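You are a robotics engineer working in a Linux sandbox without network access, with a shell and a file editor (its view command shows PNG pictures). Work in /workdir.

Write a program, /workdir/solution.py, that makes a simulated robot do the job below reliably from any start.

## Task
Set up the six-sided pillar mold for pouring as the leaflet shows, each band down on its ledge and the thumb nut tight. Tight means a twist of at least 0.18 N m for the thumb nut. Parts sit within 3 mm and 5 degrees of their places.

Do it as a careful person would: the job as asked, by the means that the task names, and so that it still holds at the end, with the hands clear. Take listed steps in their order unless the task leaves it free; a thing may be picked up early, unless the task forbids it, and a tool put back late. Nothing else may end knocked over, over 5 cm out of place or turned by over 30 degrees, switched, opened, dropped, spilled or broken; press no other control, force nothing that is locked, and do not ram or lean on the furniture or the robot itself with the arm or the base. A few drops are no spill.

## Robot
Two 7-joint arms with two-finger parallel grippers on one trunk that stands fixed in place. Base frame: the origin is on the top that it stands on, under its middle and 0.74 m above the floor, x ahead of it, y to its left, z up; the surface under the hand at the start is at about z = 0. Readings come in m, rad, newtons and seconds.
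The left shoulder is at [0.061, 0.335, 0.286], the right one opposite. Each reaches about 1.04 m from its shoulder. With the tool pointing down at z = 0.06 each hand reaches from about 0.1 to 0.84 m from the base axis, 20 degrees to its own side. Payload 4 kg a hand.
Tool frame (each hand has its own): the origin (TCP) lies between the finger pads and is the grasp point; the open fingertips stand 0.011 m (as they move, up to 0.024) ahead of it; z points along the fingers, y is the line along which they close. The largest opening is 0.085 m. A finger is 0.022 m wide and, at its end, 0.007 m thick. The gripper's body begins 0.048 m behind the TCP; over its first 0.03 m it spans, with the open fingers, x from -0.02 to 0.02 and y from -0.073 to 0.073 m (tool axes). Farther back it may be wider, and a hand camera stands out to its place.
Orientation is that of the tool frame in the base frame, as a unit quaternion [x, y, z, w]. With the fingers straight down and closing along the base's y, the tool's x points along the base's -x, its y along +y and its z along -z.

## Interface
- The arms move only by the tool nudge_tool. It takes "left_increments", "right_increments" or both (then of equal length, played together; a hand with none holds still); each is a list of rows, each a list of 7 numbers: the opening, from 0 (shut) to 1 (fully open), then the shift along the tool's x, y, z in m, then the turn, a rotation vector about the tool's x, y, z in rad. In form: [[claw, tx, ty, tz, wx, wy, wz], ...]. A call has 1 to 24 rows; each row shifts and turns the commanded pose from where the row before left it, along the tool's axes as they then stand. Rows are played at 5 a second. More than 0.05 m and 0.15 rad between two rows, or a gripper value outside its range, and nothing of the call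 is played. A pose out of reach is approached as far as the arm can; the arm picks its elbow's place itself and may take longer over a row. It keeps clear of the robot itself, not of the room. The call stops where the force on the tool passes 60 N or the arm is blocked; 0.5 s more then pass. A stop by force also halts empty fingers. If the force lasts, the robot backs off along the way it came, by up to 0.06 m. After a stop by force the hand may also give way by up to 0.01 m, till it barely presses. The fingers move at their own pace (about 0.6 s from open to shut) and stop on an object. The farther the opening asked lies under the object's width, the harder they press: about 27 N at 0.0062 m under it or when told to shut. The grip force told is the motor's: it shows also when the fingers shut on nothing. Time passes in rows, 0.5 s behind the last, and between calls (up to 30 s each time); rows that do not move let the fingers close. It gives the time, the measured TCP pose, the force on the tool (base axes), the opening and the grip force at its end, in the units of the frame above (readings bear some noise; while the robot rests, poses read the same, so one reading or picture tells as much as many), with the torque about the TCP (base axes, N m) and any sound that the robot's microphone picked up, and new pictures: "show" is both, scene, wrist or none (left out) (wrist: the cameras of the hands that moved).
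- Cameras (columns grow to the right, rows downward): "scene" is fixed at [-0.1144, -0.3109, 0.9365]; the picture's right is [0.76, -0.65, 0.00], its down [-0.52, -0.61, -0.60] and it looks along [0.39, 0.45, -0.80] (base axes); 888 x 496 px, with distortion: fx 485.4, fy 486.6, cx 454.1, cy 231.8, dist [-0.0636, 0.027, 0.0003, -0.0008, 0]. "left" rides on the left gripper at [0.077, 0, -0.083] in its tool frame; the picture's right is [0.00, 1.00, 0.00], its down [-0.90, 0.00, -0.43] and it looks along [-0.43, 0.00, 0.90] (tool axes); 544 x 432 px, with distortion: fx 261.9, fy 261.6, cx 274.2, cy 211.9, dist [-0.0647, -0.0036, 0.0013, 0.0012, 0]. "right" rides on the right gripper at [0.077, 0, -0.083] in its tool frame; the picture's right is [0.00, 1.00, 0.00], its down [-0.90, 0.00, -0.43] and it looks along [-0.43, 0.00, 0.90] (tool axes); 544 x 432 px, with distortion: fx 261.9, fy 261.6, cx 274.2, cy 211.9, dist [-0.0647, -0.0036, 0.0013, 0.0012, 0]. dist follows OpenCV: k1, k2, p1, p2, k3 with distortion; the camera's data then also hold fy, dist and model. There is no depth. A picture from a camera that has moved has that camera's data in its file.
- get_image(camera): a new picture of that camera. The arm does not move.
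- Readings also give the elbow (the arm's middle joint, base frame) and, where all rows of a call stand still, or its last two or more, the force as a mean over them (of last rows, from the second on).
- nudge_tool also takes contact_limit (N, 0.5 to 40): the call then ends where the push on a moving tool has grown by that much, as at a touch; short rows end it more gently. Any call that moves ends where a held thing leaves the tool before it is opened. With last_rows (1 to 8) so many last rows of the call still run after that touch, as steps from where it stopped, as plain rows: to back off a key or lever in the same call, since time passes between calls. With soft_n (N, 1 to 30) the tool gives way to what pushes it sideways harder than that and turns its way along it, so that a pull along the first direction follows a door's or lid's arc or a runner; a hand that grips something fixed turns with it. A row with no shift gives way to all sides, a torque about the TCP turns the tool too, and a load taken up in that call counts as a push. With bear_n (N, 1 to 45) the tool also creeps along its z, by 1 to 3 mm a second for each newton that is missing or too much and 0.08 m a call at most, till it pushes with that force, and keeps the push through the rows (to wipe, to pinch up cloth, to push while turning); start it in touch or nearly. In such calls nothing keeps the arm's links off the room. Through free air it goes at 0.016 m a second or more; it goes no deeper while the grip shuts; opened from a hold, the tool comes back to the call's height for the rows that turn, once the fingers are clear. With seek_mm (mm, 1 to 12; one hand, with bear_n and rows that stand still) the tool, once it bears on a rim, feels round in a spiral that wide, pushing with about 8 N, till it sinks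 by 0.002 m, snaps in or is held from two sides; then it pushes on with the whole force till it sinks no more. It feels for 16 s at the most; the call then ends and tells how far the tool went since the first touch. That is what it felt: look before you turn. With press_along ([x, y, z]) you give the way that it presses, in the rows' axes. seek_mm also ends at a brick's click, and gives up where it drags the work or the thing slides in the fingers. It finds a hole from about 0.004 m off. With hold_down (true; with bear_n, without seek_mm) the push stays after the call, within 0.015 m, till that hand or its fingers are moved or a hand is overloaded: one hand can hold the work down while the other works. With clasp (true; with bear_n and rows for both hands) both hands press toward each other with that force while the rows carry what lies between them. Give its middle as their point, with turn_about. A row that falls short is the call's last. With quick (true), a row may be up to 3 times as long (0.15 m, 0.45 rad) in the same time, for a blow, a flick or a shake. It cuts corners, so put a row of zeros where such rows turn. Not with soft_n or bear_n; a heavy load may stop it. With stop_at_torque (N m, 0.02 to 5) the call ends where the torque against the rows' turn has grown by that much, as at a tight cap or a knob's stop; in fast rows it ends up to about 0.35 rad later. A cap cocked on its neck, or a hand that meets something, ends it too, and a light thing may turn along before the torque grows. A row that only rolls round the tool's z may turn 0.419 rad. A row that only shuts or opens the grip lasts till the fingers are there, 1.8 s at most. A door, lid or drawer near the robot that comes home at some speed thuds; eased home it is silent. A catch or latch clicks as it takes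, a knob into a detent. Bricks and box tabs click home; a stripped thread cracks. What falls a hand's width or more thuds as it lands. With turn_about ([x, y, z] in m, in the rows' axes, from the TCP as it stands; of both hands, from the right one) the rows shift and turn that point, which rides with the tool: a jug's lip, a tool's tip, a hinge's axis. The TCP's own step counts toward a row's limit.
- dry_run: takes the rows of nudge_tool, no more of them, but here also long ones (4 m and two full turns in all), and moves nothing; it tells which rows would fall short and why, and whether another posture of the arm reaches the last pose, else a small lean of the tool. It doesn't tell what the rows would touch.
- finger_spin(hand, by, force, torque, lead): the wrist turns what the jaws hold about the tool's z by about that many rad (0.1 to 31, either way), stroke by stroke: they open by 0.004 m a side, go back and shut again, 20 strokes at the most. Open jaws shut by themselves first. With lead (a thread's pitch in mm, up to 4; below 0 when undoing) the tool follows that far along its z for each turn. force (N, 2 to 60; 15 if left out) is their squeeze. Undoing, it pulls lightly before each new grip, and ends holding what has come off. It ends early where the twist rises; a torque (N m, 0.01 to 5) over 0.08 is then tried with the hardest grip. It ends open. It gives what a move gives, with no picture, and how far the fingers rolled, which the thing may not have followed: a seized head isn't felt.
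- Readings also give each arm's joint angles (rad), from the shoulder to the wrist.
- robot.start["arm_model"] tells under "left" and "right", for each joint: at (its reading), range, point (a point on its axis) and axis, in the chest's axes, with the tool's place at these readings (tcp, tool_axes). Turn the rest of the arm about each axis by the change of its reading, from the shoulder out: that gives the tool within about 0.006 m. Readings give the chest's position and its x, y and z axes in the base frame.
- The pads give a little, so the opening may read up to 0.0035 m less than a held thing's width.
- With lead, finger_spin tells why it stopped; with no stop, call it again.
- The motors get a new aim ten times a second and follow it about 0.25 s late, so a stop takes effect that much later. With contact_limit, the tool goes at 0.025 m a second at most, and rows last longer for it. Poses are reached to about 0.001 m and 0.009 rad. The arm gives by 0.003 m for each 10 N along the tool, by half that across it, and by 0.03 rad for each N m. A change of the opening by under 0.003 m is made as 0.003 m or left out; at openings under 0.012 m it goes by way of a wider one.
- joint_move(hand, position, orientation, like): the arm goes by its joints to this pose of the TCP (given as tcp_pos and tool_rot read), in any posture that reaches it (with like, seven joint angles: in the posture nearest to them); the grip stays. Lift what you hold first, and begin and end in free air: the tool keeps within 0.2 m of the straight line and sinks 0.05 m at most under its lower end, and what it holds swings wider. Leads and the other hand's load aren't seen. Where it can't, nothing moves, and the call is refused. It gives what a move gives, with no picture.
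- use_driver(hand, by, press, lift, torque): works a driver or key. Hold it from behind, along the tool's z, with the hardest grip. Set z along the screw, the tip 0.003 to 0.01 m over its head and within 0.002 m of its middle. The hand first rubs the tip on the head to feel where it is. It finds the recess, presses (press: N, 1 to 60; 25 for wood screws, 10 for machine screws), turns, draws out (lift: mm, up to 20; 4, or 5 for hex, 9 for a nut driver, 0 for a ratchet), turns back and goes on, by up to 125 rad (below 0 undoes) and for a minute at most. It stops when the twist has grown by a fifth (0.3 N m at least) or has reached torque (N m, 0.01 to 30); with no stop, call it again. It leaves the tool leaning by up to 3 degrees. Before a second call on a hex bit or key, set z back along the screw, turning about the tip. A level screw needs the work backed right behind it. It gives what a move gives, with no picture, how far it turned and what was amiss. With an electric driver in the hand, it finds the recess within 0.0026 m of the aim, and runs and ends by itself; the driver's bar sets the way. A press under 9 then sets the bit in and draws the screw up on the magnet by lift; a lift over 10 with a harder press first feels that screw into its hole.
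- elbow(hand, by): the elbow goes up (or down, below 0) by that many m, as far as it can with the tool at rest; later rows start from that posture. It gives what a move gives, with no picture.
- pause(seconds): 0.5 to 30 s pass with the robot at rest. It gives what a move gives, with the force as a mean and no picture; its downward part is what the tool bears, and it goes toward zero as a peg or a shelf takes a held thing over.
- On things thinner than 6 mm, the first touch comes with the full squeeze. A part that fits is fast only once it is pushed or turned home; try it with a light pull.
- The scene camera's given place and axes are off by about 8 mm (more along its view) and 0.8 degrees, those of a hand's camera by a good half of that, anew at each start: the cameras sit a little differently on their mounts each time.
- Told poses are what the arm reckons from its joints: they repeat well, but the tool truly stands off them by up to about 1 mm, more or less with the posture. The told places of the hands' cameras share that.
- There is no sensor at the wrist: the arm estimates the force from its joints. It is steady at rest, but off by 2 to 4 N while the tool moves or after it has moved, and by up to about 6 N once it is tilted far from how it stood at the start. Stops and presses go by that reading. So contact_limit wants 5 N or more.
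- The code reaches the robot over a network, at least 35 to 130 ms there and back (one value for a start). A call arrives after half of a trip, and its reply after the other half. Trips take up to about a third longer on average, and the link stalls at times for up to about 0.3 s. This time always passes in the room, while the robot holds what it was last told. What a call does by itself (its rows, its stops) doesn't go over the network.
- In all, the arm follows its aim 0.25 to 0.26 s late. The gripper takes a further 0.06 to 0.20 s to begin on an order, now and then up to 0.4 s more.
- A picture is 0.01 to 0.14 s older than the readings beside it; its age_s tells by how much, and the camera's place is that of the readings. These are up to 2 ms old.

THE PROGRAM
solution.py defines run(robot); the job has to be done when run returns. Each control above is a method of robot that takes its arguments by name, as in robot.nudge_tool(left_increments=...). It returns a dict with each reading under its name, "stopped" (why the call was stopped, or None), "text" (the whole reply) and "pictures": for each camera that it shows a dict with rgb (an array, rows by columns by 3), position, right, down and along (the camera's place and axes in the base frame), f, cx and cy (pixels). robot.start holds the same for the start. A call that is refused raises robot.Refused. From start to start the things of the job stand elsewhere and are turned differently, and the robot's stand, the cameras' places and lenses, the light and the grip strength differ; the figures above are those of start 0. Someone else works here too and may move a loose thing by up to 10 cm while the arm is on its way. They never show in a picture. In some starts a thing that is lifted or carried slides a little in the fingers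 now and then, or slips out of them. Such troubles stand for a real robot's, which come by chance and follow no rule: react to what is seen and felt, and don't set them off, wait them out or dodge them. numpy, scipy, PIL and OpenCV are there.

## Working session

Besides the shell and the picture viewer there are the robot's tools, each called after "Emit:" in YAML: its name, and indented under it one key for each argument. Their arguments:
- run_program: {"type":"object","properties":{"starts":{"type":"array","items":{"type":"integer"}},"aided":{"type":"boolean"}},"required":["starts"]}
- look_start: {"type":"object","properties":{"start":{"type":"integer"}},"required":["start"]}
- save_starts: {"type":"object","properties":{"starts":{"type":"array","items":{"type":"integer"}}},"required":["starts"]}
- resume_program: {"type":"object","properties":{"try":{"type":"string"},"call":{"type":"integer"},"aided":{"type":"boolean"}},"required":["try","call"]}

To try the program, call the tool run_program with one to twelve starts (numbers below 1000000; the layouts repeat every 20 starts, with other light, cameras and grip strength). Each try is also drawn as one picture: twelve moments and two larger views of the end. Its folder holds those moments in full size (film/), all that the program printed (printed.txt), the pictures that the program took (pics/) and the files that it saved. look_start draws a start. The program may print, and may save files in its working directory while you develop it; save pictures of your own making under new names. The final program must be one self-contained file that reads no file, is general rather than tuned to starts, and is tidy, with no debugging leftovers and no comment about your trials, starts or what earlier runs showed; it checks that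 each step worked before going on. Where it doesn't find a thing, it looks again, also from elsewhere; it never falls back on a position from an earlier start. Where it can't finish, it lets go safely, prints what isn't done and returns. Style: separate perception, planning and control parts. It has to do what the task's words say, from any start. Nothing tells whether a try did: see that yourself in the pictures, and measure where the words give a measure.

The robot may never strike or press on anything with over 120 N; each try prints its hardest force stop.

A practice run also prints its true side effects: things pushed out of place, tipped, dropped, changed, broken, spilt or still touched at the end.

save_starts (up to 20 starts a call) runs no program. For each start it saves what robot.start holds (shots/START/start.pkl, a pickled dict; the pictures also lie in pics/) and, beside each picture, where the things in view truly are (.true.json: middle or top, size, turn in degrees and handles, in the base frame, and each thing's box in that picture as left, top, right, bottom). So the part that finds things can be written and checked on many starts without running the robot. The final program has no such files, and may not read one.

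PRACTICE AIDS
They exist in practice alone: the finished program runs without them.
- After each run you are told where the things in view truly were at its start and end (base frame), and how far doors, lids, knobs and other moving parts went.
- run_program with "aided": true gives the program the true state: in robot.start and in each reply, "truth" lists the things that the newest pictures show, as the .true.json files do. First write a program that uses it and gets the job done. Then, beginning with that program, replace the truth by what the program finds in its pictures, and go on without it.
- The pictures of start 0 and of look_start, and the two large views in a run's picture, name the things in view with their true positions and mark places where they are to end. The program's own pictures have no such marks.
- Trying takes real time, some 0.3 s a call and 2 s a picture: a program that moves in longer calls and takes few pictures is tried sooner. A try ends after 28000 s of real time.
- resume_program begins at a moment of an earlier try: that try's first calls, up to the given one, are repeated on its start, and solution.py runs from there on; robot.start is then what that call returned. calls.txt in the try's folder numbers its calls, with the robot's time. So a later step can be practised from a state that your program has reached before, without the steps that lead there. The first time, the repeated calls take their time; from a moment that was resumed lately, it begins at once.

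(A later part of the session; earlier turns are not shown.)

```bash
cd /workdir; cat src/00_head.py src/10_geom.py src/20_models.py
```

```text
"""Assembles the six-sided pillar mold as its leaflet shows.

Order: wick pin into the foot, seal over the pin, both halves, wide band, narrow band,
centering cap, thumb nut. Sections: geometry, models, perception, planning, control.
Lengths are in metres, poses are 4x4 matrices in the base frame unless named otherwise.
"""
import copy
import itertools
from collections import Counter
from contextlib import contextmanager, suppress
from dataclasses import dataclass, field, replace
from functools import cached_property, lru_cache

import cv2
import numpy as np
from scipy import ndimage
from scipy.spatial import ConvexHull
from scipy.spatial.transform import Rotation

# ======================================================================================
# Geometry
# ======================================================================================

UP = np.array([0.0, 0.0, 1.0])
SIXTH = np.pi / 3
MM = 0.001
DEG = np.pi / 180
FINGERS_DOWN = np.diag([1.0, -1.0, -1.0, 1.0])


def norm(v):
    return np.linalg.norm(v, axis=-1)


def dot(a, b):
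    return np.sum(a * b, axis=-1)


def unit(v):
    return v / np.maximum(norm(v), 1e-12)[..., None]


def cost_of(option):
    return option[0]


def wrap(angle, period=2 * np.pi):
    return (angle + period / 2) % period - period / 2


def pose(position=(0, 0, 0), rotvec=(0, 0, 0)):
    T = np.eye(4)
    T[:3, :3] = cv2.Rodrigues(np.asarray(rotvec, float))[0]
    T[:3, 3] = position
    return T


def placed(position, axes):
    return pose(position, Rotation.from_matrix(np.transpose(axes)).as_rotvec())


def shift(x=0.0, y=0.0, z=0.0):
    return pose((x, y, z))


def turn(yaw):
    return pose(rotvec=(0, 0, yaw))


def tool_pose(position, yaw, tilt=0.0, roll=0.0):
    """Yaw is the camera's side of the hand; tilt leans the hand to that side."""
    return pose(position) @ turn(yaw) @ pose(rotvec=(roll, 0, 0)) @ pose(rotvec=(0, tilt, 0)) @ FINGERS_DOWN


def tool_angles(T):
    """The (yaw, tilt, roll) of tool_pose."""
    yaw, roll, tilt = Rotation.from_matrix((T @ FINGERS_DOWN)[:3, :3]).as_euler("ZXY")
    return np.array([yaw, tilt, roll])


def inverse(T):
    inv = np.eye(4)
    inv[:3, :3] = T[:3, :3].T
    inv[:3, 3] = -T[:3, :3].T @ T[:3, 3]
    return inv


def apply(T, points):
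    """Moves points by a pose, or by each of a stack of poses."""
    return np.asarray(points) @ np.swapaxes(T[..., :3, :3], -1, -2) + (T[:, None, :3, 3] if T.ndim == 3 else T[:3, 3])


def rotvec_of(R):
    return Rotation.from_matrix(R[:3, :3]).as_rotvec()


def yaw_of(T):
    return np.arctan2(T[1, 0] - T[0, 1], T[0, 0] + T[1, 1])


def lean_of(T):
    return np.arccos(np.clip(T[2, 2], -1, 1))


def quarter_turns(T):
    """How far a part is from standing upright."""
    return round(lean_of(T) / (np.pi / 2))


def gap(A, B):
    """Distance and angle between two poses."""
    return norm(A[:3, 3] - B[:3, 3]), norm(rotvec_of(A[:3, :3].T @ B[:3, :3]))


def blend(A, B, t):
    T = A @ pose(rotvec=t * rotvec_of(A[:3, :3].T @ B[:3, :3]))
    T[:3, 3] = (1 - t) * A[:3, 3] + t * B[:3, 3]
    return T


def line(A, B, step=0.04, turn_step=0.13):
    """Evenly spaced poses from just after A up to B."""
    distance, angle = gap(A, B)
    count = max(1, int(np.ceil(max(distance / step, angle / turn_step))))
    return [blend(A, B, (i + 1) / count) for i in range(count)]


class Solid:
    """A faceted shape: triangles that hide things, and edges that show in pictures.

    An edge is a row of (start, end, normal of one face, normal of the other). Sharp edges
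    show whenever one of their faces does; smooth ones only as outline.
    """

    def __init__(self, triangles=(), edges=(), smooth=()):
        self.triangles = np.reshape(triangles, (-1, 3, 3))
        self.edges = np.reshape(edges, (-1, 4, 3))
        self.smooth = np.asarray(smooth, bool)

    @property
    def middle(self):
        return (self.triangles.min(axis=(0, 1)) + self.triangles.max(axis=(0, 1))) / 2

    @property
    def size(self):
        return norm(np.ptp(self.triangles, axis=(0, 1)))

    @cached_property
    def corners(self):
        points = self.triangles.reshape(-1, 3)
        return points[ConvexHull(points).vertices]

    def __add__(self, other):
        return Solid(np.concatenate([self.triangles, other.triangles]),
                     np.concatenate([self.edges, other.edges]),
                     np.concatenate([self.smooth, other.smooth]))

    def moved(self, T):
        edges = np.concatenate([apply(T, self.edges[:, :2]), self.edges[:, 2:] @ T[:3, :3].T], 1)
        return Solid(apply(T, self.triangles), edges, self.smooth)

    def sample(self, spacing):
        """Points along the edges, and the edge of each."""
        counts = np.ceil(norm(self.edges[:, 1] - self.edges[:, 0]) / spacing).astype(int)
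        index = np.repeat(np.arange(len(counts)), counts)
        along = (np.arange(len(index)) - (np.cumsum(counts) - counts)[index] + 0.5) / counts[index]
        start, end = self.edges[index, 0], self.edges[index, 1]
        return start + along[:, None] * (end - start), index

    def lying(self, down):
        """The pose, over the origin, in which it lies on the face of its hull that looks about this way."""
        faces = ConvexHull(self.corners).equations
        depths = -(faces[:, :3] @ self.middle + faces[:, 3])
        face = np.argmax(faces[:, :3] @ down / depths)
        normal = faces[face, :3]
        axis = np.cross(normal, -UP) if abs(normal[2]) < 0.999 else np.array([1.0, 0.0, 0.0])
        return pose((0, 0, depths[face]), unit(axis) * np.arccos(np.clip(-normal[2], -1, 1))) @ shift(*-self.middle)

    def tipped(self, towards, angle):
        """The pose, over the origin, in which it touches the table and leans to a side."""
        T = pose(rotvec=angle * np.cross(UP, towards)) @ shift(*-self.middle)
        return shift(z=-apply(T, self.corners)[:, 2].min()) @ T

    def plain(self):
        """The same shape as a mere occluder."""
        return Solid(self.triangles)


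def loft(profile_mm, sides=6, count=None):
    """Sweeps a closed (apothem, height) profile round z, clockwise seen with the axis at left."""
    profile = np.array(profile_mm, float) * MM
    count = count or sides
    angles = 2 * np.pi / sides * np.arange(count + 1)
    stretch = 1 / np.cos(np.pi / sides) if sides <= 8 else 1.0
    ring = [np.stack([r * stretch * np.cos(angles), r * stretch * np.sin(angles), np.full(count + 1, z)], 1)
            for r, z in profile]

    def normal(i, k):
        dr, dz = profile[(i + 1) % len(profile)] - profile[i % len(profile)]
        a = 2 * np.pi / sides * (k + 0.5)
        return unit([-dz * np.cos(a), -dz * np.sin(a), dr])

    triangles, edges, smooth = [], [], []
    for i, (r, z) in enumerate(profile):
        j = (i + 1) % len(profile)
        if r == 0 and profile[j, 0] == 0:
            continue
        for k in range(count):
            if r > 0:
                triangles.append([ring[i][k], ring[j][k], ring[i][k + 1]])
                edges.append([ring[i][k], ring[i][k + 1], normal(i - 1, k), normal(i, k)])
                smooth.append(False)
            if profile[j, 0] > 0:
                triangles.append([ring[j][k], ring[j][k + 1], ring[i][k + 1]])
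        for k in range(count + (count < sides)):
            faces = [normal(i, k - 1), normal(i, k)]
            if count < sides and k in (0, count):
                faces[k > 0] = np.array([0.0, -1.0, 0.0])
            elif z == profile[j, 1]:
                continue
            edges.append([ring[i][k], ring[j][k], *faces])
            smooth.append(sides > 8)
    return Solid(triangles, edges, smooth)


def slab(low, high):
    """A box between two corners."""
    low, high = np.array(low, float), np.array(high, float)
    cube = loft([(0, 500), (500, 500), (500, -500), (0, -500)], 4).moved(turn(np.pi / 4))
    cube.triangles = cube.triangles * (high - low) + (high + low) / 2
    cube.edges[:, :2] = cube.edges[:, :2] * (high - low) + (high + low) / 2
    return cube


@dataclass
class Block:
    """An obstacle: a rectangle grown by a radius, between two heights along its own z."""

    T: np.ndarray
    half_x: float
    half_y: float
    radius: float
    low: float
    high: float

    def moved(self, T):
        return Block(T @ self.T, self.half_x, self.half_y, self.radius, self.low, self.high)

    def distance(self, points):
        local = (points - self.T[:3, 3]) @ self.T[:3, :3]
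        x, y = np.abs(local[..., 0]) - self.half_x, np.abs(local[..., 1]) - self.half_y
        side = np.hypot(np.maximum(x, 0), np.maximum(y, 0)) + np.minimum(np.maximum(x, y), 0) - self.radius
        end = np.maximum(self.low - local[..., 2], local[..., 2] - self.high)
        return np.hypot(np.maximum(side, 0), np.maximum(end, 0)) + np.minimum(np.maximum(side, end), 0)


def post(radius, high, low=0.0, x=0.0, y=0.0):
    return Block(shift(x, y), 0.0, 0.0, radius, low, high)


def rod(start, end, radius):
    """A block round the line between two points."""
    line = np.asarray(end) - start
    length = norm(line)
    aim = unit(np.cross(UP, line)) * np.arccos(line[2] / length)
    return Block(pose(start, aim), 0.0, 0.0, radius, -radius, length + radius)


# ======================================================================================
# Models of the parts and of the robot
# ======================================================================================


OPEN = 0.085
SIDE = np.array([0.0, 1.0, 0.0])
FAINT = 0.25    # a share of an outline that is more than bare table ever shows


@dataclass(eq=False)
class Hold:
    """Where the pads take a part, in its frame. Only a true hold is exact enough for putting it in."""

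    point: np.ndarray
    closing: np.ndarray
    width: float
    true: bool = True
    squeeze: float = OPEN   # how far under the width the fingers are sent

    @property
    def grip_opening(self):
        return max(0.0, self.width - self.squeeze)

    @property
    def least_opening(self):
        """The fingers are empty if they read less."""
        return max(0.4 * self.width, self.width - 0.009, self.grip_opening + 0.0007)

    @property
    def let_go_opening(self):
        return min(OPEN, 1.2 * self.width + 0.01)


@dataclass(eq=False)
class Kind:
    """A kind of thing. Its frame lies under its axis; a corner of its hexagon points along x."""

    name: str
    solid: Solid
    blocks: list
    tints: list                 # colours beside the table's: log of red/green, blue/green, brightness
    clarity: float              # the share of its outline that has to show in a picture
    period: float = SIXTH       # the turn about z that leaves it looking the same
    downs: tuple = (SIDE, UP)   # what may face the table once it has fallen
    leanings: tuple = ()        # degrees by which it may topple until something props it up
    reversible: bool = False    # whether it is the same either way up
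    mistakes: tuple = ()        # turns about z that leave much of its outline where it was
    holds: list = field(default_factory=list)
    makeshifts: list = field(default_factory=list)  # further holds, to get it out of a tight place
    most_tilt: float = 25 * DEG     # of the hand that puts it in
    seat: float = 0.0           # height of its underside in the finished mold,
    entry: float = 0.0          # where it first meets the mold,
    release: float = 0.0        # and where the hand lets go of it
    push: float = 12.0          # the force at which lowering it ends
    slack: float = 0.005        # how far over the release height that may be
    tolerance: float = 0.0025   # how far over its seat the cameras may then see it

    @cached_property
    def rests(self):
        """The ways in which it stays on a table, upright first."""
        return [np.eye(4)] + [self.solid.lying(down) for down in self.downs]

    @property
    def props(self):
        """Some of the ways in which it leans on other things."""
        return [self.solid.tipped(down, angle * DEG) for down in self.downs if not down[2] for angle in self.leanings]

    @property
    def twins(self):
        """The turns that leave it looking the same."""
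        return [turn(yaw) for yaw in np.arange(0, 6.2, self.period or SIXTH / 2)]


def level(angle):
    return np.array([np.cos(angle), np.sin(angle), 0.0])


def across_flats(height, width, count=3):
    return [Hold(height * UP, level(SIXTH / 2 + np.pi / count * k), width) for k in range(count)]


def across_corners(height, width, count=3):
    return [Hold(height * UP, level(SIXTH * k), width / np.cos(SIXTH / 2), true=False) for k in range(count)]


def on_wall(side, height=0.101, width=0.003):
    """The hold on a half's middle wall (side 0) or near the free edge of a side wall."""
    normal = level(np.pi / 2 + side * SIXTH)
    point = (0.0209 + width / 2) * normal + 0.004 * side * np.cross(UP, normal) + height * UP
    return Hold(point, normal, width, true=not side)


def across_seam(height, width):
    """The hold on both edges of a half."""
    return Hold(np.array([0.0, 0.003, height]), level(0.0), width, true=False)


def band(outer):
    inner = outer - 3.2
    return loft([(inner, 14.5), (inner + 0.8, 16), (outer, 16), (outer, 0), (inner + 0.8, 0), (inner, 1.5)])


METAL = [(-0.07, 0.15, 0.15), (0.0, -0.03, -0.30)]     # as it mirrors the ceiling, and the table
LEAFLET_SLOPE = pose((0, -0.0965, 0.0), (np.arctan2(0.265, 0.193), 0, 0))

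LEAFLET = Kind(
    "leaflet", slab((-0.21, 0, -0.001), (0.21, 0.327, 0.001)).moved(LEAFLET_SLOPE),
    [Block(LEAFLET_SLOPE @ shift(0, 0.164), 0.213, 0.166, 0.0, -0.06, 0.004),
     Block(shift(0, 0.03), 0.21, 0.07, 0.0, 0.0, 0.05),
     Block(shift(0, 0.63), 2.0, 0.5, 0.0, 0.0, 0.14),
     Block(shift(0, 0.75), 2.0, 0.5, 0.0, 0.0, 0.36)],
    tints=[(-0.06, 0.15, 0.28)], clarity=0.15, period=2 * np.pi)
FOOT = Kind(
    "foot", loft([(0, 14), (24.4, 14), (24.4, 26), (26.3, 30), (31.2, 30), (31.2, 13), (62, 13), (62, 0), (0, 0)]),
    [post(0.072, 0.014), post(0.036, 0.030)],
    tints=[(-0.20, 0.23, -0.30)], clarity=0.30)
PIN = Kind(
    "wick pin",
    loft([(0, 3), (23.7, 3), (23.7, 0), (0, 0)]) + loft([(0, 128), (1.5, 128), (2.5, 126), (2.5, 3), (0, 3)], 24),
    [post(0.0274, 0.003), post(0.003, 0.128)],
    tints=METAL, clarity=0.30, downs=(SIDE,), leanings=(40, 55, 70, 85, 112),
    holds=across_flats(0.090, 0.005, 6)
    + [replace(hold, true=False) for height in (0.050, 0.110) for hold in across_flats(height, 0.005, 6)],
    makeshifts=across_flats(0.025, 0.005, 6)
    + [Hold(0.0165 * level(angle) + 0.0015 * UP, UP, 0.003) for angle in np.arange(12) * SIXTH / 2],
    seat=0.014, entry=0.030, release=0.014)
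SEAL = Kind(
    "seal",
    loft([(0, 24), (20.7, 24), (20.7, 3), (23.8, 3), (23.8, 0), (0, 0)]) + loft([(0, 24), (2.8, 24), (2.8, 0), (0, 0)], 24),
    [post(0.0274, 0.003), post(0.0238, 0.024)],
    tints=[(0.62, -0.06, -0.52)], clarity=0.38,
    holds=[replace(hold, squeeze=hold.width - 0.036)
           for hold in across_flats(0.014, 0.0412) + across_corners(0.0145, 0.0412)],
    seat=0.017, entry=0.142, release=0.133, push=25.0)
HALF = Kind(
    "mold half",
    loft([(21.1, 110), (22.9, 110), (24.1, 106.7), (24.1, 76), (26.3, 76), (26.3, 22), (29, 22), (29, 14), (24.1, 14),
          (24.1, 0), (21.1, 0)], 6, 3),
    [Block(turn(k * SIXTH) @ shift(0, 0.0224 + grow), 0.0138, 0.0015 + grow, 0.0, 0.0, top)
     for k in (-1, 0, 1) for grow, top in ((0.0, 0.110), (0.0023, 0.022))],
    tints=METAL, clarity=FAINT, period=2 * np.pi, mistakes=(SIXTH, -SIXTH),
    downs=(SIDE, -SIDE, level(SIXTH / 2), level(np.pi - SIXTH / 2), UP), leanings=(25, 50, 72),
    holds=[on_wall(0), on_wall(1), on_wall(-1), across_seam(0.095, 0.0552), across_seam(0.062, 0.0598)],
    makeshifts=[on_wall(side, *at) for side in (0, 1, -1) for at in ((0.006, 0.003), (0.036, 0.0052), (0.062, 0.0052))],
    most_tilt=4 * DEG, seat=0.020, entry=0.041, release=0.020, slack=0.0045, tolerance=0.0045)
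WIDE_BAND = Kind(
    "wide band", band(29.85), [post(0.034, 0.016)],
    tints=[(-0.36, 0.55, -0.62)], clarity=0.42, downs=(SIDE,), reversible=True,
    holds=across_flats(0.0095, 0.059) + across_corners(0.008, 0.059),
    seat=0.042, entry=0.130, release=0.080)
NARROW_BAND = Kind(
    "narrow band", band(27.9), [post(0.032, 0.016)],
    tints=[(0.46, -0.62, -0.51)], clarity=0.42, downs=(SIDE,), reversible=True,
    holds=across_flats(0.0095, 0.0552) + across_corners(0.008, 0.0552),
    seat=0.096, entry=0.130, release=0.096)
CAP = Kind(
    "centering cap",
    loft([(19.1, 15), (28.3, 15), (28.3, 0), (25.8, 0), (24.5, 10.3), (19.1, 10.3)])
    + loft([(2.9, 15), (8.6, 15), (8.6, 6), (2.9, 6)], 24),
    [post(0.0324, 0.015)],
    tints=[(-0.05, 0.14, -0.74)], clarity=0.30,
    holds=across_flats(0.009, 0.056) + across_corners(0.0075, 0.056),
    seat=0.1195, entry=0.142, release=0.1195)
NUT = Kind(
    "thumb nut", loft([(0, 20), (13, 20), (14, 19), (14, 8.6), (7, 8.6), (7, 0), (2.6, 0), (2.6, 12), (0, 12)], 24),
    [post(0.014, 0.020)],
    tints=[(0.12, -0.52, -0.05), (0.19, -0.75, -0.35)], clarity=0.40, period=0.0, downs=(SIDE, SIDE - UP, UP),
    holds=across_flats(0.0135, 0.028, 6), makeshifts=[Hold(0.010 * UP, UP, 0.020)],
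    most_tilt=4 * DEG, seat=0.135, entry=0.142, release=0.140, slack=0.0015)

ORDER = [PIN, SEAL, HALF, HALF, WIDE_BAND, NARROW_BAND, CAP, NUT]


@dataclass(eq=False)
class Thing:
    kind: Kind
    T: np.ndarray
    hold: Hold = None       # if it is held; T is then in the frame of the tool,
    origin: object = None   # and this is the same part where it lay before

    @property
    def held(self):
        return self.hold is not None

    @property
    def clarity(self):
        """The share of its outline that has to show."""
        return self.kind.clarity if lean_of(self.T) < DEG else FAINT

    @property
    def middle(self):
        return apply(self.T, self.kind.solid.middle)

    @property
    def top(self):
        return apply(self.T, self.kind.solid.triangles)[..., 2].max()

    @property
    def blocks(self):
        return [block.moved(self.T) for block in self.kind.blocks]


PAD_HALF_WIDTH = 0.011
PAD_DEPTH = 0.008       # a hold's point lies this far behind the fingertips
CAMERA_MOUNT = pose((0.077, 0, -0.083), (0, -np.arctan2(0.43, 0.9028), 0)) @ turn(np.pi / 2)
MAST = [post(0.050, 0.10), Block(shift(-0.03), 0.102, 0.027, 0.0, 0.085, 0.13),
        Block(shift(-0.08), 0.08, 0.0, 0.022, 0.1, 1.0)]


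def fingertip(opening):
    """How far the fingertips stand ahead of the TCP; they swing forward as they close."""
    return np.sqrt(0.0571 ** 2 - (opening / 2 - 0.0049) ** 2) - 0.032


def hand_solid(opening):
    """What of the hand may hide things from its own camera, in the tool frame."""
    y, tip = opening / 2, fingertip(opening)
    link = np.arctan2(y + 0.0077 - 0.0132, tip - 0.0445 + 0.0775)
    finger = (slab((-0.012, y - 0.0005, tip - 0.040), (0.012, y + 0.009, tip + 0.001))
              + slab((-0.014, y + 0.004, tip - 0.040), (0.014, y + 0.016, tip - 0.010))
              + slab((-0.015, y + 0.004, tip - 0.060), (0.015, y + 0.034, tip - 0.036))
              + slab((-0.021, -0.009, 0), (0.021, 0.009, 0.066)).moved(pose((0, 0.0132, -0.0775), (-link, 0, 0)))
              + slab((-0.015, y + 0.02, -0.10), (0.015, 0.074, tip - 0.058)))
    return (finger + finger.moved(turn(np.pi)) + slab((-0.023, -0.04, -0.10), (0.023, 0.04, -0.048))).plain()


@lru_cache(64)
def hand_balls(opening):
    """Balls (x, y, z, radius) that fill the pads, and those that fill the rest of the hand."""
    y, tip = opening / 2, fingertip(opening)
    pad = [(x, y + 0.004, tip - back, 0.004) for x in (-0.0075, 0, 0.0075) for back in (0.0035, 0.010, 0.018)]
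    links = [(x, y + 0.007, tip - back, 0.007) for x in (-0.006, 0.006) for back in (0.020, 0.032)]
    elbow = np.array([y + 0.023, tip - 0.050])
    for t in (0, 0.33, 0.67, 1):
        links.append((0, *((1 - t) * elbow + t * np.array([0.058, -0.080])), 0.013))
        knuckle = (1 - t) * np.array([y + 0.0077, tip - 0.0445]) + t * np.array([0.0132, -0.0775])
        links += [(x, *knuckle, 0.007) for x in (-0.013, 0.013)]
    body = [(x, y, -0.057, 0.009) for x in (-0.011, 0, 0.011) for y in (-0.012, 0, 0.012)]
    body += [(0, 0, -0.092, 0.037), (0, 0, -0.12, 0.042), (0.082, 0, -0.095, 0.030), (0.052, 0, -0.11, 0.022)]
    body += [(-0.058, y, -0.17, 0.024) for y in (-0.026, 0, 0.026)]
    body += [(0, 0, -back, 0.049) for back in (0.16, 0.2, 0.24, 0.28)]
    mirror = np.array([1, -1, 1, 1])
    return np.concatenate([pad, pad * mirror]), np.concatenate([links, links * mirror, body])
```

```bash
cd /workdir; cat src/40_planning.py
```

```text
# ======================================================================================
# Planning
# ======================================================================================

HEADROOM = 0.155    # whatever travels sideways stays this high, above all loose parts
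MORE_HEIGHTS = (0.0, 0.05, 0.10, 0.16, 0.22)
STRADDLE = 0.0125   # an opening that passes the pin
ROOM = 0.004        # the least gap to keep from things


class Arm:
    """The reach of one arm, taken as a shoulder, a raised elbow and a wrist."""

    NEAREST, FARTHEST = 0.255, 0.720
    MOST_TWIST, MOST_BEND = 2.6, 1.9
    EASY_JOINTS = np.array([0.0, -0.25, 0.0, 1.9, 0.0, 1.5, 0.0])    # elbow up, fingers down

    def __init__(self, start, side):
        self.model = model = start["arm_model"][side]
        self.chest = placed(start["chest position"], start["chest axes"])
        points = np.array(model["point"])
        self.side = side
        self.outward = 1.0 if side == "left" else -1.0
        self.shoulder = apply(self.chest, points[1])
        self.upper, self.fore = norm(points[3] - points[1]), norm(points[5] - points[3])
        self.hand = norm(model["tcp"] - points[5])
        self.pedestal = post(0.058, self.shoulder[2] + 0.06, 0.0, *self.shoulder[:2])
        self.rest = tool_pose((0.35, 0.51 * self.outward, 0.42), 0.5 * self.outward)

    def tool_at(self, joints):
        T = self.chest
        for point, axis, change in zip(self.model["point"], self.model["axis"], joints - self.model["at"]):
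            T = T @ shift(*point) @ pose(rotvec=change * np.array(axis)) @ inverse(shift(*point))
        return T @ placed(self.model["tcp"], self.model["tool_axes"])

    def way_to_ease(self, joints):
        """Postures that bring the elbow up, and the tool poses that then swing the wrist through straight."""
        bent, over = (np.array([*self.EASY_JOINTS[:4], joints[4] / 2, bend, joints[6] / 2])
                      for bend in (np.copysign(0.7, joints[5]), 0.7))
        swing = [*np.linspace(bent, over, 16), *np.linspace(over, self.EASY_JOINTS, 24)[1:]]
        return np.linspace(joints, bent, 4)[1:], [self.tool_at(posture) for posture in swing]

    def wrist(self, T):
        return T[..., :3, 3] - self.hand * T[..., :3, 2]

    def elbow(self, T):
        span = self.wrist(T) - self.shoulder
        length, ahead = norm(span)[..., None], unit(span)
        along = (self.upper ** 2 - self.fore ** 2 + length ** 2) / (2 * length)
        rise = np.sqrt(np.maximum(self.upper ** 2 - along ** 2, 0))
        return self.shoulder + along * ahead + rise * unit(UP - ahead * ahead[..., 2:])

    def bearing(self, T):
        span = self.wrist(T) - self.shoulder
        return np.arctan2(span[..., 1], span[..., 0])

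    def strain(self, T, with_twist=True):
        """Near 0 for an easy pose, over 1 for one that is out of reach."""
        span, y, z = self.wrist(T) - self.shoulder, T[..., :3, 1], T[..., :3, 2]
        forearm, across = unit(self.wrist(T) - self.elbow(T)), unit(np.cross(span, UP))
        sideways, straightness = dot(across, z), dot(forearm, z)
        untwisted = across - (sideways / (1 + straightness))[..., None] * (forearm + z)
        twist = np.arctan2(dot(np.cross(untwisted, y), z), dot(untwisted, y))
        stretch = (2 * norm(span) - self.NEAREST - self.FARTHEST) / (self.FARTHEST - self.NEAREST)
        return np.max([np.abs(stretch), np.arccos(np.clip(straightness, -1, 1)) / self.MOST_BEND,
                       with_twist * (np.abs(twist) + 1.5 * np.abs(sideways)) / self.MOST_TWIST], axis=0)

    def eased(self, T, elbow_ahead=False):
        """The pose moved level, to or from the shoulder, until it is well in reach."""
        span = self.wrist(T) - self.shoulder
        least = max((self.NEAREST + 0.01) ** 2 - span[2] ** 2,
                    elbow_ahead * (self.fore ** 2 - (span[2] - self.upper) ** 2), 0.01)
        most = max((self.FARTHEST - 0.015) ** 2 - span[2] ** 2, least)
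        radius = norm(span[:2])
        return shift(*span[:2] * (np.clip(radius, least ** 0.5, most ** 0.5) / radius - 1)) @ T

    def balls(self, poses):
        """Balls along the forearm and the upper arm's far half, for each pose."""
        elbow, wrist = self.elbow(poses), self.wrist(poses)
        centres = [elbow + t * (wrist - elbow) for t in np.linspace(0, 1, 6)]
        centres += [elbow + t * (self.shoulder - elbow) for t in (0.17, 0.33, 0.5)]
        return np.stack(centres, 1), np.full(len(centres), 0.062)

    def blocks(self, T, elbow):
        """This arm as an obstacle to the other."""
        return [self.pedestal, rod(self.shoulder, elbow, 0.06), rod(elbow, self.wrist(T), 0.06),
                rod(self.wrist(T), T[:3, 3], 0.06), Block(T, 0.07, 0.035, 0.045, -0.2, 0.0)]


def clearance(centres, radii, blocks):
    """The least gap between balls and blocks, for each pose."""
    gaps = [np.min(block.distance(centres) - radii, axis=-1) for block in blocks]
    return np.min(gaps, axis=0) if gaps else np.full(len(centres), np.inf)


def hand_clearance(arm, poses, opening, blocks, load=None):
    """The least gap of the arm, its hand and its load to the blocks, for each pose."""
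    poses = np.reshape(poses, (-1, 4, 4))
    pads, rest = hand_balls(round(opening, 3))
    balls = np.concatenate([pads, rest])
    if load:
        points = apply(load.T, load.kind.solid.sample(0.015)[0])
        balls = np.concatenate([balls, np.pad(points, ((0, 0), (0, 1)))])
    return np.min([clearance(apply(poses, balls[:, :3]), balls[:, 3], blocks + [arm.pedestal]),
                   clearance(*arm.balls(poses), blocks),
                   np.min(apply(poses, rest[:, :3])[..., 2] - rest[:, 3], axis=-1)], axis=0)


def lowest_point(T, opening, load=None):
    balls = np.concatenate(hand_balls(round(opening, 3)))
    low = np.min(apply(T, balls[:, :3])[:, 2] - balls[:, 3])
    return min(low, apply(T @ load.T, load.kind.solid.triangles)[..., 2].min()) if load else low


def plan_route(arm, start, twist, goal, opening, blocks, load=None):
    """Poses that lead up from the start, across and down to the goal, or None.

    The hand turns the way round that its wrist allows: twist is how far it is turned now.
    """
    ends = np.array([tool_angles(start), tool_angles(goal)])
    twist += wrap(ends[0, 0] - arm.bearing(start) - twist)
    ends[1, 0] = ends[0, 0] + wrap(arm.bearing(goal) - arm.bearing(start)) + wrap(ends[1, 0] - arm.bearing(goal)) - twist
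    at_ends = hand_clearance(arm, [start, goal], opening, blocks, load).min()
    detours = [[]] + [[(x, y * arm.outward)] for x, y in ((0.33, 0.10), (0.27, 0.0), (0.45, 0.15), (0.36, 0.30))]
    best, best_gap = None, 0.0
    for lean, detour, elbow_ahead, more in itertools.product((1.0, 0.4), detours, (True, False), MORE_HEIGHTS):
        first, last = ends * (1, lean, lean)
        least = HEADROOM - min(lowest_point(tool_pose((0, 0, 0), *angles), opening, load) for angles in (first, last))
        heights = [max(T[2, 3], least + more) for T in (start, goal)]
        corners = np.array([(*start[:2, 3], heights[0]), *[(*xy, max(heights)) for xy in detour],
                            (*goal[:2, 3], heights[1])])
        lengths = np.concatenate([[0], np.cumsum(norm(np.diff(corners, axis=0)) + 1e-6)])
        count = int(max(lengths[-1] / 0.035, np.abs(last - first).sum() / 0.13)) + 2
        across = [arm.eased(tool_pose([np.interp(t * lengths[-1], lengths, c) for c in corners.T],
                                      *(first + t * (last - first))), elbow_ahead)
                  for t in np.linspace(0, 1, count)]
        route = [T for A, B in zip([start] + across, across + [goal]) if max(gap(A, B)) > 1e-4 for T in line(A, B)]
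        if not route:
            return [goal]
        if arm.strain(np.array(route), False).max() > max(1.0, arm.strain(start, False)) + 0.01:
            continue
        gaps = hand_clearance(arm, route, opening, blocks, load)
        room = np.minimum(*[at_ends + 0.3 * norm(np.array(route)[:, :3, 3] - T[:3, 3]) for T in (start, goal)])
        if np.all(gaps >= np.minimum(0.03, room - 0.002)):
            return route
        if gaps.min() > best_gap:
            best, best_gap = route, gaps.min()
    return best


def survey_poses(arm, round_number):
    """Poses high over the table from which the hand's camera sees its half of the work; others each round."""
    places = [(0.36, 0.38, 90), (0.56, 0.34, 90), (0.56, 0.10, 60), (0.40, 0.14, 20), (0.21, 0.06, 0),
              (0.36, 0.20, -100), (0.55, 0.02, -110)]
    dx, dy, turned = ((0, 0, 0), (-0.04, 0.06, -25), (0.03, 0.03, 20), (-0.02, -0.04, 10))[round_number % 4]
    poses = [tool_pose((x + dx, (y + dy) * arm.outward, 0.35), (yaw + turned) * arm.outward * DEG)
             for x, y, yaw in places]
    return [T for T in map(arm.eased, poses) if hand_clearance(arm, T, OPEN, MAST)[0] > 0.02]


def raised(T, height):
    return shift(z=height) @ T


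def drawn_out(T, opening, height):
    """The tool pose moved up, in the plane of its pads, until the whole hand is over a height."""
    way = UP - T[:3, 1] * T[2, 1]
    return shift(*way / way[2] * max(0.0, height - lowest_point(T, opening))) @ T


def tool_at_rest(load, spot):
    """The tool pose that sets a held part on the table, or as near to it as the fingertips allow."""
    T = spot @ inverse(load.T)
    return raised(T, max(0.0, 0.001 - lowest_point(T, load.hold.width)))


@dataclass(eq=False)
class Grasp:
    """A way to take a thing: which arm, how the thing will sit in the tool, how wide to open, what gap to keep."""

    arm: Arm
    load: Thing
    opening: float
    room: float

    @property
    def thing(self):
        return self.load.origin

    @property
    def pick(self):
        return self.thing.T @ inverse(self.load.T)

    @property
    def near(self):
        """The pose from which the open fingers come down."""
        return drawn_out(self.pick, self.opening, self.thing.top + 0.015)

    @property
    def overlook(self):
        """A pose over all parts from which the camera sees the thing and what is round it."""
        yaw, tilt, _ = tool_angles(self.pick)
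        T = tool_pose(self.pick[:3, 3], yaw, np.clip(tilt, -25 * DEG, 25 * DEG))
        return self.arm.eased(raised(T, max(HEADROOM, self.thing.top + 0.03) + 0.01 - lowest_point(T, OPEN)))


def awkwardness(T):
    """The cost of a tool pose that leans, or whose fingers close along a slant."""
    lean = lean_of(T @ FINGERS_DOWN)
    return 4 * lean + 2 * lean ** 2 + 4 * abs(T[2, 1])


class Planner:
    """Chooses grasps, seats, resting spots and viewpoints that the arms reach freely."""

    TILTS = np.array([0, 8, -8, 16, -16, 24, -24, 36, -36, 46, -46, -58]) * DEG
    ROUGH_TILTS = np.arange(-72, 73, 12) * DEG
    MOST_SLANT = 0.55       # of the line along which the fingers close
    MOST_HOVER = 0.008      # of a part that is let go because the fingertips have reached the table
    TURNING = 20.0          # the cost of each quarter turn that a part still needs

    def __init__(self, arms, scene):
        self.arms, self.scene = arms, scene
        self.shunned = []   # tool poses that did not work out

    def obstacles(self, arm, things=None):
        other, = [each for each in self.arms if each is not arm]
        unseen = [] if self.scene.leaflet else [Block(np.eye(4), 2.0, 2.0, 0.0, 0.0, 0.29)]
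        things = self.scene.things if things is None else things
        return (MAST + unseen + other.blocks(other.rest, other.elbow(other.rest))
                + [block for thing in things for block in thing.blocks])

    def misgiving(self, arm, poses):
        """The cost of going again where it did not work out."""
        return 3 * sum(any(np.all(np.less(gap(failed, T), (0.03, 0.1))) for T in poses)
                       for each, failed in self.shunned if each is arm)

    def effort(self, arm, poses):
        """The cost of standing at these poses; infinite if one is out of reach."""
        strain = arm.strain(np.array(poses)).max()
        return np.inf if strain > 1 else strain ** 6 + awkwardness(poses[0]) + self.misgiving(arm, poses)

    def crowding(self, arm, poses, opening, blocks, least=ROOM):
        """The cost of passing close to things; infinite if it is too close."""
        room = hand_clearance(arm, poses, opening, blocks).min()
        return np.inf if room < least else 2 * max(0.0, 1 - room / 0.02) ** 2

    def seats(self, kind):
        """The poses, in the foot's frame, in which a part is at home."""
        halves = [part for part in self.scene.built if part.kind is HALF]
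        if kind is HALF and halves:
            yaws = [SIXTH * round(yaw_of(halves[0].T) / SIXTH) + np.pi]
        else:
            yaws = np.arange(6) * SIXTH
        centre = self.scene.pin_tip[:2] if kind in (SEAL, CAP, NUT) else (0, 0)
        return [shift(*centre, kind.seat) @ turn(yaw) for yaw in yaws]

    def over_mold(self, kind):
        """The height of a part's underside at which it clears what is built."""
        return max(kind.entry, 0.142 if self.scene.built else 0.0) + 0.014

    def seat_for(self, arm, load):
        """(cost, seat) of the easiest way to put a held part in."""
        kind, scene, options = load.kind, self.scene, []
        for seat in self.seats(kind) if load.hold.true else []:
            poses = [scene.foot.T @ raised(seat, height - kind.seat) @ inverse(load.T)
                     for height in np.linspace(kind.release, self.over_mold(kind), 4)]
            if lean_of(poses[0] @ FINGERS_DOWN) <= kind.most_tilt + 3 * DEG:
                options.append((self.effort(arm, poses), seat, poses))
        best, blocks = (np.inf, None), [block for part in scene.mold for block in part.blocks]
        for cost, seat, poses in sorted(options, key=cost_of):
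            if cost < best[0] and hand_clearance(arm, poses, load.hold.width, blocks).min() > 0:
                others = [thing for thing in scene.screens + scene.loose if thing is not load.origin]
                cost += self.crowding(arm, poses, load.hold.let_go_opening, self.obstacles(arm, others))
                best = min(best, (cost, seat), key=cost_of)
        return best

    def grips(self, thing, rough):
        """(cost, hold, tool pose) for each way to lay the pads on a thing; if rough, also off-centre or less deep."""
        kind, tilts, offsets = thing.kind, self.TILTS, [(0.0, PAD_DEPTH)]
        holds = [replace(hold, true=False) for hold in kind.holds + kind.makeshifts] if rough else kind.holds
        if rough:
            tilts, offsets = self.ROUGH_TILTS, list(itertools.product((0.0, 0.007, -0.007), (PAD_DEPTH, 0.004)))
        for hold, side, tilt, (aside, depth) in itertools.product(holds, (1, -1), tilts, offsets):
            x, y, z = side * thing.T[:3, :3] @ hold.closing
            if abs(z) > self.MOST_SLANT:
                continue
            T = tool_pose(apply(thing.T, hold.point), np.arctan2(x, -y), tilt, -np.arcsin(z))
            deep = T @ shift(aside, 0, depth - fingertip(hold.width))
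            T = drawn_out(deep, hold.width, 0.0028)
            short = gap(T, deep)[0] + PAD_DEPTH - depth
            pads, links = hand_balls(round(hold.width + 0.012, 3))
            balls = np.concatenate([pads, links]) if rough else links
            if short < 0.0095 and clearance(apply(T, balls[None, :, :3]), balls[:, 3], thing.blocks) > 0.001:
                yield 100 * (short + abs(aside)), hold, T

    def grasps(self, thing, rough=False):
        """(cost, grasp) for each way in which an arm reaches a thing, cheapest first."""
        found, margins = [], ((0.008, 0.0),) if rough else ((0.024, 0.0), (0.012, 0.5))
        for (cost, hold, T), arm, (margin, haste) in itertools.product(self.grips(thing, rough), self.arms, margins):
            load = Thing(thing.kind, inverse(T) @ thing.T, hold, thing)
            grasp = Grasp(arm, load, min(OPEN, hold.width + margin), 0.001 if rough else ROOM)
            found.append((cost + haste + self.effort(arm, [T, grasp.near]), grasp))
        return sorted((option for option in found if option[0] < np.inf), key=cost_of)

    def approach(self, grasp):
        """The cost of how closely the open hand passes other things on its way to a grasp."""
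        others = [thing for thing in self.scene.things if thing is not grasp.thing]
        arm, blocks = grasp.arm, self.obstacles(grasp.arm, others)
        above = arm.eased(drawn_out(grasp.near, OPEN, HEADROOM))
        poses = line(above, grasp.near) + line(grasp.near, grasp.pick, 0.015)
        return (self.crowding(arm, poses, grasp.opening, blocks, grasp.room) + self.misgiving(arm, [grasp.overlook])
                + self.crowding(arm, [grasp.overlook, above, raised(above, 0.08)], OPEN, blocks))

    def cheapest(self, things, onward, at_least=lambda load: 0.0, rough=False):
        """The best grasp of one of these things, given what onward(arm, load) says the rest will cost; or None."""
        best = (np.inf, None)
        options = [(cost + at_least(grasp.load), cost, grasp)
                   for thing in things for cost, grasp in self.grasps(thing, rough)]
        for bound, cost, grasp in sorted(options, key=cost_of):
            if bound >= best[0]:
                break
            crowding = self.approach(grasp)
            if bound + crowding < best[0]:
                best = min(best, (cost + crowding + onward(grasp.arm, grasp.load)[0], grasp), key=cost_of)
        return best[1]

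    def setting_down(self, load):
        """The least that it costs to set a held part down."""
        return min((cost for cost, _ in self.stances(load)), default=np.inf) + 0.8

    def grasp_for(self, things):
        """The best grasp of one of these things: to put it in, to turn it, or to get it out of a tight place."""
        return (self.cheapest(things, self.seat_for) or self.cheapest(things, self.spot_for, self.setting_down)
                or self.cheapest(things, self.any_spot, self.setting_down))

    def rough_grasp_for(self, things):
        """A grasp that just gets one of these things out from against something, or None."""
        def onward(arm, load):
            return 0.0 if self.any_spot(arm, load)[1] is not None else np.inf, None

        return self.cheapest(things, onward, rough=True)

    def grasp_to_free(self, things, find_grasp):
        """A grasp of a loose part without which a grasp of these things would be found, or None."""
        def distance(other):
            return min(norm(other.middle - thing.middle) for thing in things)

        gone = []
        for other in sorted((other for other in self.scene.loose if other not in things), key=distance)[:3]:
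            gone.append(other)
            with self.scene.supposing(gone, []):
                freed = distance(other) < 0.3 and find_grasp(things)
            if freed:
                return self.cheapest([other], self.any_spot, self.setting_down)
        return None

    def next_grasp(self, things):
        """The grasp that brings one of these things nearer to its seat, or None."""
        return (self.grasp_for(things) or self.grasp_to_free(things, self.grasp_for)
                or self.rough_grasp_for(things) or self.grasp_to_free(things, self.rough_grasp_for))

    def grasp_to_push(self, band):
        """The easiest grasp of a band at its seat, or None."""
        return self.cheapest([band], lambda arm, load: (0.0 if load.hold.true else np.inf, None))

    def grasp_to_turn(self, nut):
        """The easiest upright grasp of the nut on the mold, or None."""
        others = self.scene.screens + self.scene.loose
        upright = [grasp for _, grasp in self.grasps(Thing(NUT, shift(*nut.T[:3, 3])))
                   if lean_of(grasp.pick @ FINGERS_DOWN) < DEG]
        return next((grasp for grasp in upright
                     if self.crowding(grasp.arm, [grasp.pick], OPEN, self.obstacles(grasp.arm, others)) < np.inf), None)

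    def spots(self, load):
        """Free places on the table before the robot, the roomiest first."""
        grid = np.array(list(itertools.product(np.arange(0.2, 0.63, 0.03), np.arange(-0.36, 0.37, 0.03), [0.005])))
        blocks = self.obstacles(self.arms[0], [thing for thing in self.scene.things if thing is not load.origin])
        room = clearance(grid[:, None], 0.0, blocks)
        merit = np.minimum(room, 0.11) - 0.15 * norm(grid[:, :2] - (0.36, 0.0))
        spots = []
        for i in np.argsort(-merit):
            if room[i] > 0.06 and all(norm(grid[i, :2] - spot) > 0.05 for spot in spots):
                spots.append(grid[i, :2])
        return spots

    def stances(self, load):
        """(cost, rest) for the ways in which the hand can leave a held part on the table, cheapest first."""
        links, found = hand_balls(round(load.hold.width, 3))[1], []
        for rest in load.kind.rests:
            options = []
            for T in (rest @ twin for twin in load.kind.twins):
                tool = tool_at_rest(load, T)
                hover = gap(tool @ load.T, T)[0]
                if (abs(tool[2, 1]) < self.MOST_SLANT and tool[2, 2] < 0.1 and hover < self.MOST_HOVER
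                        and np.min(apply(tool, links[:, :3])[:, 2] - links[:, 3]) > 0.006):
                    options.append((awkwardness(tool) + 300 * hover + self.TURNING * quarter_turns(T), T))
            found += [min(options, key=cost_of)] if options else []
        return sorted(found, key=cost_of)

    def leads_on(self, thing):
        """Whether a part that was set down could next be put in, or be turned nearer to upright."""
        def onward(grasp):
            if quarter_turns(thing.T):
                return any(quarter_turns(T) < quarter_turns(thing.T) for _, T in self.stances(grasp.load))
            return self.seat_for(grasp.arm, grasp.load)[1] is not None

        return any(onward(grasp) and self.approach(grasp) < np.inf for _, grasp in self.grasps(thing))

    def placings(self, arm, load, stance):
        """(cost, pose) for the easiest ways to set a held part down so, at one free place after another."""
        blocks = self.obstacles(arm, [thing for thing in self.scene.things if thing is not load.origin])
        for spot in self.spots(load):
            options = []
            for yaw in np.arange(12) * SIXTH / 2:
                T = shift(*spot) @ turn(yaw) @ stance
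                poses = [raised(tool_at_rest(load, T), height) for height in (0.0, 0.05, 0.1)]
                options.append((self.effort(arm, poses[:2]), T, poses))
            for cost, T, poses in sorted(options, key=cost_of)[:4]:
                if cost < np.inf and hand_clearance(arm, poses[0], load.hold.width, blocks, load)[0] > 0.004:
                    cost += self.crowding(arm, poses, load.hold.let_go_opening, blocks)
                    if cost < np.inf:
                        yield cost, T

    def spot_for(self, arm, load):
        """(cost, pose) of a rest on the table from which a held part can be taken anew and brought on."""
        for _, stance in self.stances(load):
            for cost, T in itertools.islice(self.placings(arm, load, stance), 5):
                thing = Thing(load.kind, T)
                with self.scene.supposing([load.origin], [thing]):
                    if self.leads_on(thing):
                        return cost + self.TURNING * quarter_turns(T), T
        return np.inf, None

    def any_spot(self, arm, load):
        """(cost, pose) of some rest on the table for a held part."""
        return next(((cost + self.TURNING * quarter_turns(T), T) for _, stance in self.stances(load)
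                     for cost, T in self.placings(arm, load, stance)), (np.inf, None))

    def views(self, arm, point, height, count, yaw_now):
        """Up to count poses from which a hand's camera sees a point from different sides."""
        bearing, blocks, options = arm.bearing(tool_pose(point, 0.0)), self.obstacles(arm), []
        for twist in np.linspace(-2.2, 2.2, 11):
            for level, tilt in itertools.product(np.arange(height, max(height, 0.19) + 0.02, 0.04), (0.2, 0.0, -0.25)):
                T = tool_pose(point, bearing + twist, tilt) @ shift(z=-(level - point[2]) / np.cos(tilt))
                if gap(T, arm.eased(T))[0] < 0.05:
                    T = arm.eased(T)
                if arm.strain(T) < 1 and hand_clearance(arm, T, OPEN, blocks)[0] > 0.025:
                    options.append((twist, T))
                    break
        chosen, now = [], wrap(yaw_now - bearing)
        while options and len(chosen) < count:
            apart = [min([abs(twist - other) for other, _ in chosen] + [0.7 * count]) for twist, _ in options]
            chosen.append(options.pop(np.argmax(np.array(apart) - [0.1 * abs(twist - now) for twist, _ in options])))
            now = chosen[-1][0]
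        return [T for _, T in chosen]

    def push_on_seal(self, tilts, heights):
        """(arm, turn of the tool) for fingertips that straddle the pin and follow it down between two heights."""
        others, options = self.scene.screens + self.scene.loose + [self.scene.foot], []
        pin = self.scene.mold[1].blocks
        for arm, tilt, yaw in itertools.product(self.arms, tilts, np.arange(24) * SIXTH / 4):
            R = tool_pose((0, 0, 0), yaw, tilt)
            poses = [self.fingers_on_pin(R, height) for height in np.linspace(min(heights), 0.175, 6)]
            options.append((self.effort(arm, poses), arm, R, poses))
        best = (np.inf, None, None)
        for cost, arm, R, poses in sorted(options, key=cost_of):
            if cost < best[0] and hand_clearance(arm, poses, STRADDLE, pin).min() > 0.002:
                cost += self.crowding(arm, poses, STRADDLE, self.obstacles(arm, others))
                best = min(best, (cost, arm, R), key=cost_of)
        return best[1:]

    def fingers_on_pin(self, R, height):
        """The tool pose, turned as R, whose fingertips' lowest part is on the pin's axis at a height."""
        corner = (PAD_HALF_WIDTH * np.clip(-10 * R[2, 0], -1, 1), 0.0, fingertip(STRADDLE))
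        axis = apply(self.scene.foot.T, (*self.scene.pin_tip[:2], height))
        return shift(*axis - apply(R, corner)) @ R
```

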